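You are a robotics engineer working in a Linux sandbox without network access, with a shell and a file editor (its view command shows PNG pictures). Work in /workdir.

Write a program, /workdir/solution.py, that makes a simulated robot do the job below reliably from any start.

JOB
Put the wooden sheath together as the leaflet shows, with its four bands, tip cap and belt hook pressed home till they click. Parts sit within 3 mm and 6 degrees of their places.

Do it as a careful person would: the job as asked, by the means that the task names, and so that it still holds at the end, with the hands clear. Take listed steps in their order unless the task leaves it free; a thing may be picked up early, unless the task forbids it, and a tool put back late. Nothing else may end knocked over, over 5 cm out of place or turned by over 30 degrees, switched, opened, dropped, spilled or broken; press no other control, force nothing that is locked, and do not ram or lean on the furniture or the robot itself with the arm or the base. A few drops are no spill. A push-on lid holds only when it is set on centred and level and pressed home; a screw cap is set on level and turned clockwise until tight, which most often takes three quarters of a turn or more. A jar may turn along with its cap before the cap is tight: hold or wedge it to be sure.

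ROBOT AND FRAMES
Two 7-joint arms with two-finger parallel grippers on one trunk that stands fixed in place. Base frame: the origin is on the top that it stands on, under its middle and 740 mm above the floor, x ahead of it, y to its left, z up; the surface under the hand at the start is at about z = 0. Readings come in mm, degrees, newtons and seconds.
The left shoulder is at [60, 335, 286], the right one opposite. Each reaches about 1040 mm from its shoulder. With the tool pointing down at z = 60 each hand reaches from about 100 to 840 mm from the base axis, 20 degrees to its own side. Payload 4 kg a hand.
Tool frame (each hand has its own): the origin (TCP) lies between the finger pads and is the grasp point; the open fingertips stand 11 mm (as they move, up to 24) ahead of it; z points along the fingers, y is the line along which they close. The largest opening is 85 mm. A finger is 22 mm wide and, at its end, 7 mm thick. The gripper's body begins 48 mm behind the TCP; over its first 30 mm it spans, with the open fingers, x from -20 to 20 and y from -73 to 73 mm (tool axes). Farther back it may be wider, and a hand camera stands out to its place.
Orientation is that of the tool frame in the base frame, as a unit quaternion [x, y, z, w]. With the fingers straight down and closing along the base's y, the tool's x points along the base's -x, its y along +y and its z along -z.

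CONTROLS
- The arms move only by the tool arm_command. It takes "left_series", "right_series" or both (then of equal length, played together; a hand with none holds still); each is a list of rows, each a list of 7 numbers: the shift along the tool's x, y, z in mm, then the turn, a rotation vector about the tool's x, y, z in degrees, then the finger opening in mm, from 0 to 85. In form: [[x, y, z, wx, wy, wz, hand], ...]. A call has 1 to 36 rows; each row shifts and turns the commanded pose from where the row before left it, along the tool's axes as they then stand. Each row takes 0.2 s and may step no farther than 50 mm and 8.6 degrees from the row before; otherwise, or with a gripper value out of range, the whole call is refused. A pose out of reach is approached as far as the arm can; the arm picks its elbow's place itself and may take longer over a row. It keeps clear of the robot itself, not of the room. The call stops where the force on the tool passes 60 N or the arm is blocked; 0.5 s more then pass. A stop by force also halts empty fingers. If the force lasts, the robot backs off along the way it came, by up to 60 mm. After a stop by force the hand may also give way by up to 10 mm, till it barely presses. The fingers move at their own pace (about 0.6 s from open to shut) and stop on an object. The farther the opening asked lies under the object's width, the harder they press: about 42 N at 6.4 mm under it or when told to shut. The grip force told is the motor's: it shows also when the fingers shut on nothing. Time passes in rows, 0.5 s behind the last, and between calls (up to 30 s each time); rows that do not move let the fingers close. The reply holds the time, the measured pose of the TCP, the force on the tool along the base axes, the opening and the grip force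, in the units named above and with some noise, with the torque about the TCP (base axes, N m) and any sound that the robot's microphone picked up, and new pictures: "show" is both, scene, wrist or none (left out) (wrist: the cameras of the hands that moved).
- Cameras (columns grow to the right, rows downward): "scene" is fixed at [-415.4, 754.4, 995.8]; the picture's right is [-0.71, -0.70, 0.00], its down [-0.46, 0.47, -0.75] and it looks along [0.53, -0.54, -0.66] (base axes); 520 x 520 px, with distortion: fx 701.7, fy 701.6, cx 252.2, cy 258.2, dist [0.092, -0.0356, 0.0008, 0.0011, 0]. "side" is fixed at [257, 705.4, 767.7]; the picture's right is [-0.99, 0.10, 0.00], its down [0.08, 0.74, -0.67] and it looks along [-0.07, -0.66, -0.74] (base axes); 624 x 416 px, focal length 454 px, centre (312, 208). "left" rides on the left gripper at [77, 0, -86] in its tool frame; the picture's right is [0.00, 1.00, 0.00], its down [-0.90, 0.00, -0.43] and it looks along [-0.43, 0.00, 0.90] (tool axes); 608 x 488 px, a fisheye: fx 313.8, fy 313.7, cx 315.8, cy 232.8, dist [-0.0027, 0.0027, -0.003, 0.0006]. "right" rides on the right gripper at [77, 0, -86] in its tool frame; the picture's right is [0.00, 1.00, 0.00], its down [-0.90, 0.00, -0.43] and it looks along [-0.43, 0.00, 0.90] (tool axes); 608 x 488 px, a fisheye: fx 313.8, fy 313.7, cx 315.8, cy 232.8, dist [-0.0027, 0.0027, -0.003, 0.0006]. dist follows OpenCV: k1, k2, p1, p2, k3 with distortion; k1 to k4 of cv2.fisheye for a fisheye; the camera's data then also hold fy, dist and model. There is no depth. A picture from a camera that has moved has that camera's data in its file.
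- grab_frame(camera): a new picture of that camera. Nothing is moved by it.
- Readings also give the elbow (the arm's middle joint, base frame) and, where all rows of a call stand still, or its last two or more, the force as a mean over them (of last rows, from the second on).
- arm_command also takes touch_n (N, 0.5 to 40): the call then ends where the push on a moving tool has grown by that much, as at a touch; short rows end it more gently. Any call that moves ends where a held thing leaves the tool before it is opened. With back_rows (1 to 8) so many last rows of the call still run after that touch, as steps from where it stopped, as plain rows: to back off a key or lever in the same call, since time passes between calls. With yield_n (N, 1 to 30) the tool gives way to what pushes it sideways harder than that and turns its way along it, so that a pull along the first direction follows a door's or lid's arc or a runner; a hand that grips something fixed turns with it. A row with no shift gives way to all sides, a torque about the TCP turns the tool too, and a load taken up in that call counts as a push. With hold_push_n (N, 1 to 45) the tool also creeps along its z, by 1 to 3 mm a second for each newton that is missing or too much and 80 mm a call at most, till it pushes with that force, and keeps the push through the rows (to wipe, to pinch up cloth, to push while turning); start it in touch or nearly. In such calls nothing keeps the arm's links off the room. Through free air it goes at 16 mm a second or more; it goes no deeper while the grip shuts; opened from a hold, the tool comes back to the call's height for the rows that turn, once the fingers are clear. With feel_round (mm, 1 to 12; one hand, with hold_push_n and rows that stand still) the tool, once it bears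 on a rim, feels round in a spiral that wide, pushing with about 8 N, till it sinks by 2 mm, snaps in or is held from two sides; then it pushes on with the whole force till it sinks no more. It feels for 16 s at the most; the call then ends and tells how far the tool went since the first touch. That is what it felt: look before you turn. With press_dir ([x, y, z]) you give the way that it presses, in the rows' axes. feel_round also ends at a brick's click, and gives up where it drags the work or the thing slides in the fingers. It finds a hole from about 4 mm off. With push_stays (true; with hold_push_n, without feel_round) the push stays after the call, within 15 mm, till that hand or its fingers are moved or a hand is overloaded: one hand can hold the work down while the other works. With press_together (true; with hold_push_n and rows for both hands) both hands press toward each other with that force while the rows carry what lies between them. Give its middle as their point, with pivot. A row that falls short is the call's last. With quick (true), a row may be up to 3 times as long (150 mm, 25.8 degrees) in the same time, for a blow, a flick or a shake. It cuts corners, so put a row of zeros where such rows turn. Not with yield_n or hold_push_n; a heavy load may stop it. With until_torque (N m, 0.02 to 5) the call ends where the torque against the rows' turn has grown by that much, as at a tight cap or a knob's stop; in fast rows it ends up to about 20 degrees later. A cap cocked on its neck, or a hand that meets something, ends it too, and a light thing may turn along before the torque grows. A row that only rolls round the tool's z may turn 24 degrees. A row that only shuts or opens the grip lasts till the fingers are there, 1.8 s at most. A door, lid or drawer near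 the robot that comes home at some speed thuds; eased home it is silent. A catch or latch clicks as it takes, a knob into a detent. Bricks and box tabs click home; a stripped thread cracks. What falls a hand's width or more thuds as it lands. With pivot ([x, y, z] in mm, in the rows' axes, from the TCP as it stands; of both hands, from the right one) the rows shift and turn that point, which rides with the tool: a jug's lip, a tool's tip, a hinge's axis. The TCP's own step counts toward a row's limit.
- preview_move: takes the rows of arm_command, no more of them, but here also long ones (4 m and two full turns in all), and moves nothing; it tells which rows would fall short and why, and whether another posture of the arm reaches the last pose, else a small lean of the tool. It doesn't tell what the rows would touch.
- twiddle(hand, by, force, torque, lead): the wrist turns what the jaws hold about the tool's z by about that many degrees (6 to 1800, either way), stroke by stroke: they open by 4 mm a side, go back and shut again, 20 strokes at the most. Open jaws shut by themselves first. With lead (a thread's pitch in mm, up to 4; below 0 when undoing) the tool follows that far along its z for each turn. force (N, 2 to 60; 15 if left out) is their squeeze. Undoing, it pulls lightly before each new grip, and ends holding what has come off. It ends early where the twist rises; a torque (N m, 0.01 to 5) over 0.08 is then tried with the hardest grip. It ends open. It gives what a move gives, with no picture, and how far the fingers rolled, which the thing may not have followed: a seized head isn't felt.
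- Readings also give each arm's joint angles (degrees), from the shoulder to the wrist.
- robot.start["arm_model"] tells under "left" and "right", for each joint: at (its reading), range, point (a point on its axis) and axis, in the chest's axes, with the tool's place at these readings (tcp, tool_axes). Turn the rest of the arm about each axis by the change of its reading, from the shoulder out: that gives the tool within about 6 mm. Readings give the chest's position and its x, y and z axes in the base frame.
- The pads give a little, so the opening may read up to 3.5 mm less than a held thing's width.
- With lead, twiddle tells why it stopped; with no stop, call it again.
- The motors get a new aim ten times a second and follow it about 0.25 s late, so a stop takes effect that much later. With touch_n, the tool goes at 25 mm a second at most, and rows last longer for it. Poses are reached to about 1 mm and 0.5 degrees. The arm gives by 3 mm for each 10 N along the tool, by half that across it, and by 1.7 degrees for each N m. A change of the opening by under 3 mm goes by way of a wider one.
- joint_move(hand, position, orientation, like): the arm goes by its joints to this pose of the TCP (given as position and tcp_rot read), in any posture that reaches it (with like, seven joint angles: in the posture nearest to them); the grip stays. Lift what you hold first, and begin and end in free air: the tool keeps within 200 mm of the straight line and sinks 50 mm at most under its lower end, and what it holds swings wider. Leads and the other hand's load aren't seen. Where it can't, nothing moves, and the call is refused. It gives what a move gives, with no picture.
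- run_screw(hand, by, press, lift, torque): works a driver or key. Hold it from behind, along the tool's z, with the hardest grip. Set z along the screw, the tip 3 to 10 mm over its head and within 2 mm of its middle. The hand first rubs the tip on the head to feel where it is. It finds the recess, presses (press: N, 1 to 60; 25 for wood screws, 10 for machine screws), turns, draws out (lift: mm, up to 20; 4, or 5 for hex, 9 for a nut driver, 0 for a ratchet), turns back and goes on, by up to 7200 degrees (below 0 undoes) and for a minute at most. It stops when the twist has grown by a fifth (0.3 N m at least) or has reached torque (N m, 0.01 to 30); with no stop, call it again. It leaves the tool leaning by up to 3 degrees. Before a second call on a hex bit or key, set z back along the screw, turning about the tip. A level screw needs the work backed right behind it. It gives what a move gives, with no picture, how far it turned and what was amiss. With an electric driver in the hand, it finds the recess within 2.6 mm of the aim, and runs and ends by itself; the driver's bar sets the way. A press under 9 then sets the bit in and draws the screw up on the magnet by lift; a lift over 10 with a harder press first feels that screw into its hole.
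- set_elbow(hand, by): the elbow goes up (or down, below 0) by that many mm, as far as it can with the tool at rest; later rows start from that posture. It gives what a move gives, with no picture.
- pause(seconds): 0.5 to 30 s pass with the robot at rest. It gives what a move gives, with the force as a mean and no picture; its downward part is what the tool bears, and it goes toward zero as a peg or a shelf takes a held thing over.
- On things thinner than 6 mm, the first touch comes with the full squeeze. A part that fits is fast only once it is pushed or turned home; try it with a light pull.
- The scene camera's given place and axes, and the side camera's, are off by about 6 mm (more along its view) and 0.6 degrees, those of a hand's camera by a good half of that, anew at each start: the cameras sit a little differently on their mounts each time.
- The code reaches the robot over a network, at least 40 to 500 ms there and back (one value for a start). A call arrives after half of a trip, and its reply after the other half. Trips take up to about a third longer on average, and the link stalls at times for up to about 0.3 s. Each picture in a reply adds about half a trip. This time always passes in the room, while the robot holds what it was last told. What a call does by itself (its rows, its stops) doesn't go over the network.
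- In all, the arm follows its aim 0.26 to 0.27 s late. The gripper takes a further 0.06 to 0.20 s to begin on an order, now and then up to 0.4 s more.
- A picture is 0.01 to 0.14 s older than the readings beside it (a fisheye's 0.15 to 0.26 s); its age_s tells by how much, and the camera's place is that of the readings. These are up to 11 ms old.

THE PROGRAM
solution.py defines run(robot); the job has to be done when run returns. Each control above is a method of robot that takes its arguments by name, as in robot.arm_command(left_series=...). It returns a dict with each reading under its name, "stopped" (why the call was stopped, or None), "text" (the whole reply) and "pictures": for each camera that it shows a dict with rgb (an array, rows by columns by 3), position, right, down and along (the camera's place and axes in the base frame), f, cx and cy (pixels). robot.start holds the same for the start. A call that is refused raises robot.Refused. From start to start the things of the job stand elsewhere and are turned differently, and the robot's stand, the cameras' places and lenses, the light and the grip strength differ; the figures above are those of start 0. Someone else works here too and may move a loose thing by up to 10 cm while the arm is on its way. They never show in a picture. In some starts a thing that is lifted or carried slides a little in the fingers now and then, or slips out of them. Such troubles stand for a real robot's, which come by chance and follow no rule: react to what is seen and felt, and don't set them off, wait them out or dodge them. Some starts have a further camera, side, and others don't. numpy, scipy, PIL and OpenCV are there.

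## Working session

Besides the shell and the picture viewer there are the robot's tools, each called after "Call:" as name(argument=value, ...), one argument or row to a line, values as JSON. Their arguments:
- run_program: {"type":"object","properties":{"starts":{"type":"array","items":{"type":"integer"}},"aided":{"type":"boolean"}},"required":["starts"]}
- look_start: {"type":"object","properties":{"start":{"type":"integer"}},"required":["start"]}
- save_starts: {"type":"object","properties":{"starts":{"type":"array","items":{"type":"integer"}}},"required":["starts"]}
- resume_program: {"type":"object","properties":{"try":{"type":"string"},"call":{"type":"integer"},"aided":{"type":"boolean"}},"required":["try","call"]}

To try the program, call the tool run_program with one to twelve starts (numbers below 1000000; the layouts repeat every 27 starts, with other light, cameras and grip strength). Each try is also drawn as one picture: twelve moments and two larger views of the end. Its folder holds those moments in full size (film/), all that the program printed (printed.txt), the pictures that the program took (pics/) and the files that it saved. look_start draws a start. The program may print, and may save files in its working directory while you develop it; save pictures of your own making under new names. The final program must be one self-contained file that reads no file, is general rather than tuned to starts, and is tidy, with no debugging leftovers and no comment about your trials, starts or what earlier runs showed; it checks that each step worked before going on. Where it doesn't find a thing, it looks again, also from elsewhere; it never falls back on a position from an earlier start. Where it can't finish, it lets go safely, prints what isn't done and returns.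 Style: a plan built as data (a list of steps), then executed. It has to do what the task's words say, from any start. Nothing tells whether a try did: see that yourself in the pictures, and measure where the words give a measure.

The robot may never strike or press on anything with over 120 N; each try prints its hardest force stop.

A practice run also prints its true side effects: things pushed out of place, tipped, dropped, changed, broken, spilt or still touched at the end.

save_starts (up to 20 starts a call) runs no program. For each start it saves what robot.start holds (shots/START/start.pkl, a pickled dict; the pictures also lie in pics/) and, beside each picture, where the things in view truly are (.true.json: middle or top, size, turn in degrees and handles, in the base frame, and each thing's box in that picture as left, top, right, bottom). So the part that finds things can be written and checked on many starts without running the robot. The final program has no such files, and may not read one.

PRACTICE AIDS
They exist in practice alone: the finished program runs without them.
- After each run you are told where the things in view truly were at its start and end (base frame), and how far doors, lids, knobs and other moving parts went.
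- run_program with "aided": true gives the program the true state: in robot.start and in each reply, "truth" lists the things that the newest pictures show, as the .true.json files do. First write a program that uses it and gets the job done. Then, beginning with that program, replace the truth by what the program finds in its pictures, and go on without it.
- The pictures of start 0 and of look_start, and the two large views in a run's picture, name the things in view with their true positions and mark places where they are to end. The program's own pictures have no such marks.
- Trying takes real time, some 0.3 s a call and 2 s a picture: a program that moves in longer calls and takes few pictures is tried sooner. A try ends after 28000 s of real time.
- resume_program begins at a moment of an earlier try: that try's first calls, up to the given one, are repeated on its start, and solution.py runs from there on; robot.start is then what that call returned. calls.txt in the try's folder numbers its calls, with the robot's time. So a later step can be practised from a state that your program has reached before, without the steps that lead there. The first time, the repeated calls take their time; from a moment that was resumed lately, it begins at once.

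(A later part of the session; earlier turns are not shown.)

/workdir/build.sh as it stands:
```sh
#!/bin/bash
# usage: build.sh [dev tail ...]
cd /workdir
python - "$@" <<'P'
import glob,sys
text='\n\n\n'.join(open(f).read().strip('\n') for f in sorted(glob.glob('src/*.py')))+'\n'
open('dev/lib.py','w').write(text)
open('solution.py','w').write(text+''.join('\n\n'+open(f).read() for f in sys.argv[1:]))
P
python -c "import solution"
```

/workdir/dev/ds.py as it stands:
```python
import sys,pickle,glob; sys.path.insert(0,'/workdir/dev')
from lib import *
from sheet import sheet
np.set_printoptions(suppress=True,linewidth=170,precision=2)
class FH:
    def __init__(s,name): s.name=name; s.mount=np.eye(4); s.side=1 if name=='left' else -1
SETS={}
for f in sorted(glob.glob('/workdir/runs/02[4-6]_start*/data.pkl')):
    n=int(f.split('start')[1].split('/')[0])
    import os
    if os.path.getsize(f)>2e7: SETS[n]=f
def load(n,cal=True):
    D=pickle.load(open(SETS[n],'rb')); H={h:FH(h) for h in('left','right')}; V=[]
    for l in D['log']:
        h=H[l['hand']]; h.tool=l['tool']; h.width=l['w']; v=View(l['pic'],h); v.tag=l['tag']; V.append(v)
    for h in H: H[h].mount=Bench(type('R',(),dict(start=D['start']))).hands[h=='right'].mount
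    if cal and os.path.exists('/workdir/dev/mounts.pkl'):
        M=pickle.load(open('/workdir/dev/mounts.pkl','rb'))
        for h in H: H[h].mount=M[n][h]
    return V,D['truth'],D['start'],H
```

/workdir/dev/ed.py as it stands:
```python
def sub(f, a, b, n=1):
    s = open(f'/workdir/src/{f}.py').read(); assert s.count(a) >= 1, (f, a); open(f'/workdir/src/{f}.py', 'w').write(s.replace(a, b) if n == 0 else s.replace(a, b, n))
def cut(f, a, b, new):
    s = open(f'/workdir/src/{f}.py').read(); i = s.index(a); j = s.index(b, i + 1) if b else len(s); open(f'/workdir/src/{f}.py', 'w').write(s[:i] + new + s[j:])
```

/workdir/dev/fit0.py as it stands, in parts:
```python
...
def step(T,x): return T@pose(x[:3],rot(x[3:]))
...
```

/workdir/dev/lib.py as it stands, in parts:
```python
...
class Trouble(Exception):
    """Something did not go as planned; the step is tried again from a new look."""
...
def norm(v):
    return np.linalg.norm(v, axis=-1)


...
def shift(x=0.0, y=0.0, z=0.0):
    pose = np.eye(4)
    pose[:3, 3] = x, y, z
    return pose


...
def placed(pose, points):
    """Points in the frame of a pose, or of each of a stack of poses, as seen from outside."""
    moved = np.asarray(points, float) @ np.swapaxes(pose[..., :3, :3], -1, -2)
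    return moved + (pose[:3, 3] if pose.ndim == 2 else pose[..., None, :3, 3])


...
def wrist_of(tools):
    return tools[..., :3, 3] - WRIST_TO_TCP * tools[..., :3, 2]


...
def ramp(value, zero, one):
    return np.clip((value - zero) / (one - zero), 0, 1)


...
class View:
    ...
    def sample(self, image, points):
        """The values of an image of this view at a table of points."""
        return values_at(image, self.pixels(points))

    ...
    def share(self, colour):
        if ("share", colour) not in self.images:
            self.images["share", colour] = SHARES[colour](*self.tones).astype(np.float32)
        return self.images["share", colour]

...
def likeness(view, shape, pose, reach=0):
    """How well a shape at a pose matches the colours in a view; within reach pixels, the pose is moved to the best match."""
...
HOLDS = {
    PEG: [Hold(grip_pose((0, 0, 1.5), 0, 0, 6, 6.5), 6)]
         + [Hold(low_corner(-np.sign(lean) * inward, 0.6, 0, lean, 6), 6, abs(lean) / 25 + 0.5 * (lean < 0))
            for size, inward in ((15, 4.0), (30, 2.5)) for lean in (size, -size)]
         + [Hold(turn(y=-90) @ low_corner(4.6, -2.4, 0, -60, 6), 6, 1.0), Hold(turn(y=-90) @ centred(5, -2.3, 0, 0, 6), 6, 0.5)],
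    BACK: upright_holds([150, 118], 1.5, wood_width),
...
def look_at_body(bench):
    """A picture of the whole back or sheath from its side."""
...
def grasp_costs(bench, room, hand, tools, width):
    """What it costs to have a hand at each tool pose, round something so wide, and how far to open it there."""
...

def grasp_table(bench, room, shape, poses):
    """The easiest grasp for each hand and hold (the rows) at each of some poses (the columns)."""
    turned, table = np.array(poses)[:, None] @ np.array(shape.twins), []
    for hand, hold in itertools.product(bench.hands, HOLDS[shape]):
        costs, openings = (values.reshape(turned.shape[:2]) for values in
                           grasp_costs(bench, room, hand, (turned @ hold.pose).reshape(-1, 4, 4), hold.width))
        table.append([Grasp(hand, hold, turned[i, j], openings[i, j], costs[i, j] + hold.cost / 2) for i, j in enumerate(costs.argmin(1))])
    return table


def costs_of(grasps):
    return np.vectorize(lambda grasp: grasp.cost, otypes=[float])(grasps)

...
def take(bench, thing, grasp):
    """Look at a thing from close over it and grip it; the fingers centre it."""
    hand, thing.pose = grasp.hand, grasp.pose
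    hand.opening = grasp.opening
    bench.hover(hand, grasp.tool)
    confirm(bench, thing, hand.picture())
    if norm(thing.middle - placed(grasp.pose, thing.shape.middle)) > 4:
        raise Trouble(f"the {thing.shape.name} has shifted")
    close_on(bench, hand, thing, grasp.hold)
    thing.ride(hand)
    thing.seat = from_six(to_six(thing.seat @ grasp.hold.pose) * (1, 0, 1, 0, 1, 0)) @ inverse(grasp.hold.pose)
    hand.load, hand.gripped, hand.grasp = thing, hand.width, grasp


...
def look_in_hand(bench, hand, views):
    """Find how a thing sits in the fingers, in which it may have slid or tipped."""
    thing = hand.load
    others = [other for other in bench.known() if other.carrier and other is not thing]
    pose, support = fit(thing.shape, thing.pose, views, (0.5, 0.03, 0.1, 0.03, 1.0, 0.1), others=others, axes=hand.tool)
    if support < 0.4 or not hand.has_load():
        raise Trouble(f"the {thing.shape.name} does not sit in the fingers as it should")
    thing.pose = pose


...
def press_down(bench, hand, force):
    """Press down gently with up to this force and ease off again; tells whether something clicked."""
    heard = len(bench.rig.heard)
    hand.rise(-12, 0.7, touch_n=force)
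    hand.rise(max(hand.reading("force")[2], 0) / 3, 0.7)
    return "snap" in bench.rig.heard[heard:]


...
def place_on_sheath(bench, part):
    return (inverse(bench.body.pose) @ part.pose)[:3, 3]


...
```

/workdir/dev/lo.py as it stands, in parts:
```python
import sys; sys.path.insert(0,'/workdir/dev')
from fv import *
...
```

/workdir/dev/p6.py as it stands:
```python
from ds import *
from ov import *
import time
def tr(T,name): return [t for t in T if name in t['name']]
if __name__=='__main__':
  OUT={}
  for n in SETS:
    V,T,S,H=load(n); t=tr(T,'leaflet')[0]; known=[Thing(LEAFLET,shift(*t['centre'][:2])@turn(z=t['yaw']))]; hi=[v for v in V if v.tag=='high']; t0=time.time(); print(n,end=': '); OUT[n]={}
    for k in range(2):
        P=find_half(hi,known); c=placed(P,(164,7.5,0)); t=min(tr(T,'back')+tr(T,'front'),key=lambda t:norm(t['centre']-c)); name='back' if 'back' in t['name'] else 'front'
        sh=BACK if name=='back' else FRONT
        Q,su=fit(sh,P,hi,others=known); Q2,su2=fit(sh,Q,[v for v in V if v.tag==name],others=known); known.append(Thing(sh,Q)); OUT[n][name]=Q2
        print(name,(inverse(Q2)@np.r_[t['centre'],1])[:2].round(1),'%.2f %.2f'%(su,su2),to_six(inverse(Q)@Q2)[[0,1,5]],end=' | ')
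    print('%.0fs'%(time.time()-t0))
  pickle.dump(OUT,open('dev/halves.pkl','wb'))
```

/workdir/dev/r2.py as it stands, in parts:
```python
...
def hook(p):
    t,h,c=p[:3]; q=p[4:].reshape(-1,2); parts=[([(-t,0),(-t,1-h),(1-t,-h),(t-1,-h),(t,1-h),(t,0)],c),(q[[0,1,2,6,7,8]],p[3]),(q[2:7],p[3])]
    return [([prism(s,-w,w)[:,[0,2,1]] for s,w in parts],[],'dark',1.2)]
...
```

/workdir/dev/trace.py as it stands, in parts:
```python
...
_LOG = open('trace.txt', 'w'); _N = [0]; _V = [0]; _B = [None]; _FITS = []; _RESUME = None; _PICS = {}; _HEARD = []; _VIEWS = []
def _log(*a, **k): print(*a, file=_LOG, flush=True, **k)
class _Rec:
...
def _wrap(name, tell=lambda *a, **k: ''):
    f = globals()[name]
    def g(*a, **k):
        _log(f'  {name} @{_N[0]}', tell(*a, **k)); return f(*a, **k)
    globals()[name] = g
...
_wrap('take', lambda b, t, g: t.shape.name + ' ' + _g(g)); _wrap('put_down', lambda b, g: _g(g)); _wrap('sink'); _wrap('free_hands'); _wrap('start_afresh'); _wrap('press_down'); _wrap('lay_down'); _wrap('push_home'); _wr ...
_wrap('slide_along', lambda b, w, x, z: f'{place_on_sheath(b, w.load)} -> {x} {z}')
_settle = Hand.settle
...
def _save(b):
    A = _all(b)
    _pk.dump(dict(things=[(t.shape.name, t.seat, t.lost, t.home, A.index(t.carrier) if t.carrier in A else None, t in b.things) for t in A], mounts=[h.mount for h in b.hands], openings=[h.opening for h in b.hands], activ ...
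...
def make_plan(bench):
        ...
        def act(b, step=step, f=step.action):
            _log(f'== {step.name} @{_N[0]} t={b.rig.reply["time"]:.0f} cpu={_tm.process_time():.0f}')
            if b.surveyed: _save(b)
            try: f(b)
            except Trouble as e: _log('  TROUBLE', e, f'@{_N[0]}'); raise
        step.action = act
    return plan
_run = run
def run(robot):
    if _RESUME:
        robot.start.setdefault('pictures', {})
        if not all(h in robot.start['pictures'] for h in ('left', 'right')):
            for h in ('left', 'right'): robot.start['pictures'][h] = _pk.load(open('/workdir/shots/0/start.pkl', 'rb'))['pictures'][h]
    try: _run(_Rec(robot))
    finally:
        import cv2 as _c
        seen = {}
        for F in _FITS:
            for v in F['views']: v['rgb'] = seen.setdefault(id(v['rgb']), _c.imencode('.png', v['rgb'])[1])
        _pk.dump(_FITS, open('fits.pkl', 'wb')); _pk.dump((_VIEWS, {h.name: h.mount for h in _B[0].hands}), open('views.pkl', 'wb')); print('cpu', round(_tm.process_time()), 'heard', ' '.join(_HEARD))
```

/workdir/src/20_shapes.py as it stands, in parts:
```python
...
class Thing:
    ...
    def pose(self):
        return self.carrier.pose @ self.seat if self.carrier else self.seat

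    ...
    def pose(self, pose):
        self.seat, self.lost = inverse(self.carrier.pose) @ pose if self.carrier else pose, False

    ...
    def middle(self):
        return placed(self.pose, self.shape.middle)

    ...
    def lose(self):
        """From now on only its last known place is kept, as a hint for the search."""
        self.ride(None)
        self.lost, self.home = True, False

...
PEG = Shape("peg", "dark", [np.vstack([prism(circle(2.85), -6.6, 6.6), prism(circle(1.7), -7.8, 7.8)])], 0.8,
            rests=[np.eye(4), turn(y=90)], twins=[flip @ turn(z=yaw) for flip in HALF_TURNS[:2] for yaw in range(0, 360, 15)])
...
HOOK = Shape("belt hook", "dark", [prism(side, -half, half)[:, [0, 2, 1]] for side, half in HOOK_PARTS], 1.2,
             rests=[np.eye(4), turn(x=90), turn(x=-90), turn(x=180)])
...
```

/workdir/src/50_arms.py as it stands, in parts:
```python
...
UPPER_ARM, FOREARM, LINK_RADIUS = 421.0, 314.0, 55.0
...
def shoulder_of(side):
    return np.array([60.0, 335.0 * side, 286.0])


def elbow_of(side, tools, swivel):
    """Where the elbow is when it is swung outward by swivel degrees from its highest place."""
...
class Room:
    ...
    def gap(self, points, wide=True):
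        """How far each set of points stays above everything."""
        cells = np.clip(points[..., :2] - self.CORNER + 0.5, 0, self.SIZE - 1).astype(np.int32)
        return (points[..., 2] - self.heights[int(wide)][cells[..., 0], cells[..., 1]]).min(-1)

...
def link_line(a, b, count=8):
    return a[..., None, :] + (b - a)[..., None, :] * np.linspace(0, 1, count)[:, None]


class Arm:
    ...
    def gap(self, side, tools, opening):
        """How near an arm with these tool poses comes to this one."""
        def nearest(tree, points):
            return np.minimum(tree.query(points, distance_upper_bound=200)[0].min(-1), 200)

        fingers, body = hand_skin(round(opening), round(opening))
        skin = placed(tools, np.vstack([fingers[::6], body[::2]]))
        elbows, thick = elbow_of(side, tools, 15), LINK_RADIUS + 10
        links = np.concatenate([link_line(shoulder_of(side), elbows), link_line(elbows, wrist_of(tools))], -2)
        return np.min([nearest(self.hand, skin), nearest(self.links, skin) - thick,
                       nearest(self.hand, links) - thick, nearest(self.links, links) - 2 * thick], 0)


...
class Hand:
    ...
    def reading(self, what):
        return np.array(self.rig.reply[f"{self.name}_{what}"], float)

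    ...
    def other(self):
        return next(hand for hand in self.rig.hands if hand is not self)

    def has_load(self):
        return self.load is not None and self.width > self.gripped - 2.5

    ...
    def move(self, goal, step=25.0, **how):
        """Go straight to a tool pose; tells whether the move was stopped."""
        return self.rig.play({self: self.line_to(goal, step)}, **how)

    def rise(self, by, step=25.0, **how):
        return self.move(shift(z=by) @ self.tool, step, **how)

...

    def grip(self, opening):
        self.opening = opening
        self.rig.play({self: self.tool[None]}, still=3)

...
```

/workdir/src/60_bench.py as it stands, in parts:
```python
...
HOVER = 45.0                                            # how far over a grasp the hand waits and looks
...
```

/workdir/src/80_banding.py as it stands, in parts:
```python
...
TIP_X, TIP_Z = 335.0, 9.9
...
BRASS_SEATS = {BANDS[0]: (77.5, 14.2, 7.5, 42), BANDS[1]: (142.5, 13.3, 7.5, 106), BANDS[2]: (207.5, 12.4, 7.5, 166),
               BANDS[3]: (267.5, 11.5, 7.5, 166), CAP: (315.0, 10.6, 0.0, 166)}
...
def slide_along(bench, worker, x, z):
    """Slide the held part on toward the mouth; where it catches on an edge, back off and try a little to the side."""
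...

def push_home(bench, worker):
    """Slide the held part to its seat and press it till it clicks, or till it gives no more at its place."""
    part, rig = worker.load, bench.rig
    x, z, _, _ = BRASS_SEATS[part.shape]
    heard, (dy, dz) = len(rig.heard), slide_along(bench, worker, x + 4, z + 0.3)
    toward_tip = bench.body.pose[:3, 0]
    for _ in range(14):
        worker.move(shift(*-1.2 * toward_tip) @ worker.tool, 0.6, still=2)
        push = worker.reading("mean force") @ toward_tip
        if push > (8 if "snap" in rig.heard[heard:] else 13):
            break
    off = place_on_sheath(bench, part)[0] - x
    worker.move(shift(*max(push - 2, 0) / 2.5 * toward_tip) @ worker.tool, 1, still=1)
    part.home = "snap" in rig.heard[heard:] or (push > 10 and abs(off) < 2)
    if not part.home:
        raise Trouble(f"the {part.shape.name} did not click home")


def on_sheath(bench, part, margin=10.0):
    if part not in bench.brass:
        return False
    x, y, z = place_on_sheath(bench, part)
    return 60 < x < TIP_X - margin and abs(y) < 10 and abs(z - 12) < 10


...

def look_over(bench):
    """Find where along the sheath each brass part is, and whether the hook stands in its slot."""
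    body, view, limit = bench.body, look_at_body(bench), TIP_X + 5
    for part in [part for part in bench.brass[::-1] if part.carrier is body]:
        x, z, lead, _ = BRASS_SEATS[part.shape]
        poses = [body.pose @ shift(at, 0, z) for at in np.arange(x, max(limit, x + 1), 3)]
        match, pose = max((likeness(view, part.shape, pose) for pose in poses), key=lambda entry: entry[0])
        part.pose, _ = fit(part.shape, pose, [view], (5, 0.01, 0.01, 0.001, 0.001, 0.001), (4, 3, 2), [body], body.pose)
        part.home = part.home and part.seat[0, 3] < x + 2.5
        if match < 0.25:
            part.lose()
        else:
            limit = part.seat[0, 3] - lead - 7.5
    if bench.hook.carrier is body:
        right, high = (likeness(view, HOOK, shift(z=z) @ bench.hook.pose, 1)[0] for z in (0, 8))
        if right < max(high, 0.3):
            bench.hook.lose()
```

```bash
cd /workdir && cat > /tmp/e.py <<'E'
import sys; sys.path.insert(0,'/workdir/dev')
from ed import *
# arms
sub('50_arms','''        elbows, thick = elbow_of(side, tools, 15), LINK_RADIUS + 10
        links = np.concatenate([link_line(shoulder_of(side), elbows), link_line(elbows, wrist_of(tools))], -2)
        return np.min([nearest(self.hand, skin), nearest(self.links, skin) - thick,
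                       nearest(self.hand, links) - thick, nearest(self.links, links) - 2 * thick], 0)
''','''        elbows = elbow_of(side, tools, 15)
        links = np.concatenate([link_line(shoulder_of(side), elbows), link_line(elbows, wrist_of(tools))], -2)
        return np.min([nearest(self.hand, skin), nearest(self.links, skin) - LINK_RADIUS,
                       nearest(self.hand, links) - LINK_RADIUS, nearest(self.links, links) - 2 * LINK_RADIUS], 0)
''')
sub('50_arms','''    def grip(self, opening):''','''    def ease(self):
        """Give way to what pushes on the hand, till hardly any force is left."""
        self.move(self.tool, still=2)
        for _ in range(4):
            force = self.reading("mean force")
            if norm(force) < 1.6:
                return
            self.move(shift(*0.6 * force) @ self.tool, 1.0, still=3)

    def grip(self, opening):''')
sub('70_handling','''def grasp_table(bench, room, shape, poses):
    """The easiest grasp for each hand and hold (the rows) at each of some poses (the columns)."""
    turned, table = np.array(poses)[:, None] @ np.array(shape.twins), []
    for hand, hold in itertools.product(bench.hands, HOLDS[shape]):
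        costs, openings = (values.reshape(turned.shape[:2]) for values in
                           grasp_costs(bench, room, hand, (turned @ hold.pose).reshape(-1, 4, 4), hold.width))
''','''def grasp_table(bench, room, shape, poses):
    """The easiest grasp for each hand and hold (the rows) at each of some poses (the columns), with the other arm parked."""
    turned, table = np.array(poses)[:, None] @ np.array(shape.twins), []
    for hand, hold in itertools.product(bench.hands, HOLDS[shape]):
        tools = (turned @ hold.pose).reshape(-1, 4, 4)
        costs, openings = grasp_costs(bench, room, hand, tools, hold.width)
        across = np.isfinite(costs) & (hand.side * wrist_of(tools)[:, 1] < 0)
        if across.any():
            gaps = bench.parked_arms[hand.other].gap(hand.side, shift(z=HOVER) @ tools[across], hold.width + 16)
            costs[across] += np.where(gaps > 10, 2 * ramp(gaps, 50, 10), np.inf)
        costs, openings = costs.reshape(turned.shape[:2]), openings.reshape(turned.shape[:2])
''')
sub('70_handling','''    if norm(thing.middle - placed(grasp.pose, thing.shape.middle)) > 4:
        raise Trouble(f"the {thing.shape.name} has shifted")
''','''    moved = norm(thing.middle - placed(grasp.pose, thing.shape.middle))
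    if moved > 10:
        raise Trouble(f"the {thing.shape.name} has shifted")
    if moved > 2:
        hand.move(shift(z=HOVER) @ thing.pose @ grasp.hold.pose)
''')
sub('70_handling','''    if support < 0.4 or not hand.has_load():
        raise Trouble(f"the {thing.shape.name} does not sit in the fingers as it should")
    thing.pose = pose
''','''    if not hand.has_load() or (support < 0.25 and thing.shape is not PEG):
        raise Trouble(f"the {thing.shape.name} does not sit in the fingers as it should")
    if support > 0.3:
        thing.pose = pose
''')
cut('80_banding','def push_home','def on_sheath','''def shove(bench, worker, force):
    """Push the held part toward the mouth till it resists with this force, or pull if that is below 0; tells whether it resisted."""
    way = -np.sign(force) * bench.body.pose[:3, 0]
    stopped = worker.move(shift(*(1.3 * abs(force) + (10 if force > 0 else 3)) * way) @ worker.tool, 0.8, touch_n=abs(force))
    worker.ease()
    if not (worker.has_load() and worker.other.has_load()):
        raise Trouble("something slipped out of the fingers")
    return bool(stopped)


def push_home(bench, worker):
    """Slide the held part to its seat and press it, harder each time, till it clicks; one that is already fast stands a light pull."""
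    part, rig = worker.load, bench.rig
    x, z, _, _ = BRASS_SEATS[part.shape]
    slide_along(bench, worker, x + 3, z)
    worker.ease()
    for force in (6, 10, 14):
        heard = len(rig.heard)
        shove(bench, worker, force)
        part.home = "snap" in rig.heard[heard:] or shove(bench, worker, -3)
        if part.home:
            return
    raise Trouble(f"the {part.shape.name} did not click home")


''')
cut('80_banding','def look_over',None,'''def brass_along(view, pose, xs):
    """How much the sheath's top looks like brass at some places along it: yellow, or striped by reflections."""
    heights = np.interp(xs, (77, 325), (29.5, 22))
    strip = placed(pose, [np.c_[xs, np.full(len(xs), y), heights] for y in range(-8, 9, 2)])
    tones = np.array([view.sample(np.ascontiguousarray(tone), strip).mean(0) for tone in view.tones])
    stripes = ramp(norm(np.gradient(tones, xs, axis=1).T), 0.03, 0.07)
    return np.maximum(stripes, view.sample(view.share("brass"), strip).mean(0))


def look_over(bench):
    """Find where along the sheath each brass part is, and whether the hook stands in its slot."""
    body, view, xs = bench.body, look_at_body(bench), np.arange(50, 400, 0.5)
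    brass = brass_along(view, body.pose, xs)
    for part in [part for part in bench.brass[::-1] if part.carrier is body]:
        (x, z, lead, _), half = BRASS_SEATS[part.shape], round(np.ptp(part.shape.points[:, 0])) + 1
        match = np.convolve(brass, np.r_[np.full(6, -1 / 12), np.full(2 * half + 1, 0.5 / half), np.full(6, -1 / 12)], "same")
        places = xs - part.shape.middle[0]
        best = np.where((places > x - 4) & (places - lead < TIP_X), match, 0).argmax()
        brass[max(best - half, 0):] = 0
        part.seat, part.home = shift(places[best], 0, z), part.home and places[best] < x + 3.5
        if match[best] < 0.25:
            part.lose()
    if bench.hook.carrier is body:
        right, high = (likeness(view, HOOK, shift(z=z) @ bench.hook.pose, 1)[0] for z in (0, 8))
        if right < max(high, 0.3):
            bench.hook.lose()
''')
E
python /tmp/e.py && grep -n "place_on_sheath\|z + 0.3" src/80_banding.py
```

```text
63:def place_on_sheath(bench, part):
77:            slide(bench, worker, place_on_sheath(bench, part)[0] + 4, z + dz, dy, step=2)
81:        if not stopped or place_on_sheath(bench, part)[0] < x + 1:
114:    x, y, z = place_on_sheath(bench, part)
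165:        slide_along(bench, worker, TIP_X + lead - 16, z + 0.3)
167:        slide_along(bench, worker, WAITING_X, z + 0.3)
```

```bash
cd /workdir && python - <<'E'
s=open('dev/trace.py').read()
s=s.replace('''            except Trouble as e: _log('  TROUBLE', e, f'@{_N[0]}'); raise
''','''            except Trouble as e:
                _log('  TROUBLE', e, f'@{_N[0]}'); _T[0] += 1
                if _T[0] > _CAP[0]: print(step.name, e, 'ABORT'); raise _Stop
                raise
            if b.rig.reply["time"] > _CAP[1]: print(step.name, 'ABORT by time'); raise _Stop
''')
s=s.replace("def _log(*a","_T = [0]; _CAP = [6, 1700]\nclass _Stop(Exception): pass\ndef _log(*a",1)
s=s.replace("    try: _run(_Rec(robot))\n","    try: _run(_Rec(robot))\n    except _Stop: pass\n")
s=s.replace("_wrap('slide_along'","_wrap('shove', lambda b, w, f: f'{f} from {place_on_sheath(b, w.load)}'); _wrap('slide_along'")
s=s.replace("if b.surveyed: _save(b)","if b.surveyed: _save(b)")
open('dev/trace.py','w').write(s)
E
cat > dev/x1.py <<'E'
_sink0 = sink
def sink(bench, hand, seat, depth, force):
    _sink0(bench, hand, seat, depth, force)
    variant = int(round(10 * bench.rig.robot.start['left_position'][0])) % 2
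    if variant and hand.load is not bench.hook:
        if hand.load is bench.front: print('variant: pressed')
        press_down(bench, hand, 9)
_push0 = push_home
def push_home(bench, worker):
    part = worker.load
    try:
        _push0(bench, worker); print(part.shape.name, 'home', worker.name, _N[0])
    except Trouble as e:
        if 'click' not in str(e): raise
        _V[0] = 1; n = len(bench.rig.heard)
        for dz in (-2.5, 5):
            worker.rise(dz, 1); worker.move(shift(*-16 * bench.body.pose[:3, 0]) @ worker.tool, 0.8, touch_n=8)
            if 'snap' in bench.rig.heard[n:]: print('  snap at dz', dz); break
        worker.ease(); _V[0] = 0
        print(part.shape.name, 'NO CLICK', worker.name, _N[0], np.round(place_on_sheath(bench, part), 1)); part.home = True
E
./build.sh dev/trace.py dev/x1.py && python - <<'E'
import pickle
for n in range(27):
    try: s=pickle.load(open(f'/workdir/shots/{n}/start.pkl','rb')); print(n,int(round(10*s['left_position'][0]))%2,end='; ')
    except Exception as e: print(n,'-',end='; ')
E
sed -n 1,40p dev/p7.py; cat dev/stub.py
```

```text
0 0; 1 0; 2 1; 3 1; 4 0; 5 1; 6 1; 7 0; 8 0; 9 0; 10 1; 11 1; 12 1; 13 1; 14 1; 15 0; 16 0; 17 1; 18 0; 19 1; 20 0; 21 0; 22 0; 23 1; 24 1; 25 0; 26 0; from ds import *
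from ov import *
from p6 import tr
import time
Hs=pickle.load(open('/workdir/dev/halves.pkl','rb'))
def shape_of(t):
    n=t['name']
    return PEG if 'peg' in n else CAP if 'cap' in n else HOOK if 'hook' in n else BANDS[{58:0,53:1,48:2,43:3}[int(max(t['size']))]] if 'band' in n else None
def knowns(n,T):
    t=tr(T,'leaflet')[0]; return [Thing(LEAFLET,shift(*t['centre'][:2])@turn(z=t['yaw'])),Thing(BACK,Hs[n]['back']),Thing(FRONT,Hs[n]['front'])]
if __name__=='__main__':
  OUT=[];PL={}
  for n in SETS:
    V,T,S,H=load(n); hi=[v for v in V if v.tag=='high']; K=knowns(n,T); t0=time.time(); print(n,end=': ')
    PL[n]=find_plate(hi,K); print(to_six(inverse(K[2].pose)@PL[n])[[0,1,5]].round() if PL[n] is not None else None,end=' ')
    for t in T:
        sh=shape_of(t)
        if sh is None: continue
        c=np.array(t['centre'],float); W=[v for v in V if v.tag==t['name'] and norm(v.pixels(c)-(315,195))<45]
        if not W: continue
        W=[min(W,key=lambda v:norm(v.pixels(c)-(315,190)))]
        cands=BANDS+[CAP] if sh.colour=='brass' else [PEG,HOOK]
        R=[recognise(W+hi,s,c,0,K) for s in cands]; k=cands.index(sh); sc,P=R[k]; e=placed(P,sh.middle)-c
        print('%s%.2f/%.2f%s'%(sh.name[0] if sh is not HOOK else 'h',sc,max(r[0] for j,r in enumerate(R) if j!=k),'' if norm(e)<1.6 else e.round(1)),end=' ')
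        OUT.append((n,sh.name,P,c,sc))
    print('%.0fs'%(time.time()-t0),flush=True)
  pickle.dump(OUT,open('dev/small.pkl','wb')); pickle.dump(PL,open('dev/plates.pkl','wb'))
import sys,pickle,glob; sys.path.insert(0,'/workdir/dev')
from lib import *
from lay import truth
np.set_printoptions(suppress=True,linewidth=160,precision=1)
class Stub:
    class Refused(Exception): pass
    def __init__(s,n):
        s.start=pickle.load(open(f'/workdir/shots/{n}/start.pkl','rb')); s.state=dict(s.start); s.T={}; s.rows=0
        for h in('left','right'):
            T=shift(*s.start[h+'_position']); T[:3,:3]=Rotation.from_quat(s.start[h+'_tcp_rot']).as_matrix(); s.T[h]=T
    def arm_command(s,**kw):
        s.state=dict(s.state)
        for h,side in(('left',1),('right',-1)):
            for r in kw.get(h+'_series',[]):
                assert norm(np.array(r[:3]))<=50 and norm(np.array(r[3:6]))<=8.6
                s.T[h]=s.T[h]@from_six(r[:6]); s.state[h+'_gripper_width']=r[6]; s.rows+=1
            T=s.T[h]; s.state.update({h+'_position':T[:3,3],h+'_tcp_rot':Rotation.from_matrix(T[:3,:3]).as_quat(),h+'_elbow':elbow_of(side,T,10)})
        return s.state
    def preview_move(s,**kw): return {'text':'ok'}
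    def set_elbow(s,**kw): return s.state
    def grab_frame(s,camera): return s.start
def leaflet(n):
    t=[t for t in truth(n) if 'leaflet' in t['name']][0]; return shift(*t['centre'][:2])@turn(z=t['yaw'])
if __name__=='__main__':
    for n in range(27):
        b=Bench(Stub(n)); b.note_leaflet(leaflet(n)); out=[]
        for h in b.hands:
            b=Bench(Stub(n)); b.note_leaflet(leaflet(n)); h=b.hands[h.side<0]
            try: b.park(h); b.park(h.other); out.append(b.rig.robot.rows)
            except Trouble as e: out.append(str(e))
        print(n,[b.parks[h][:3,3].round().tolist() for h in b.hands],out)
```

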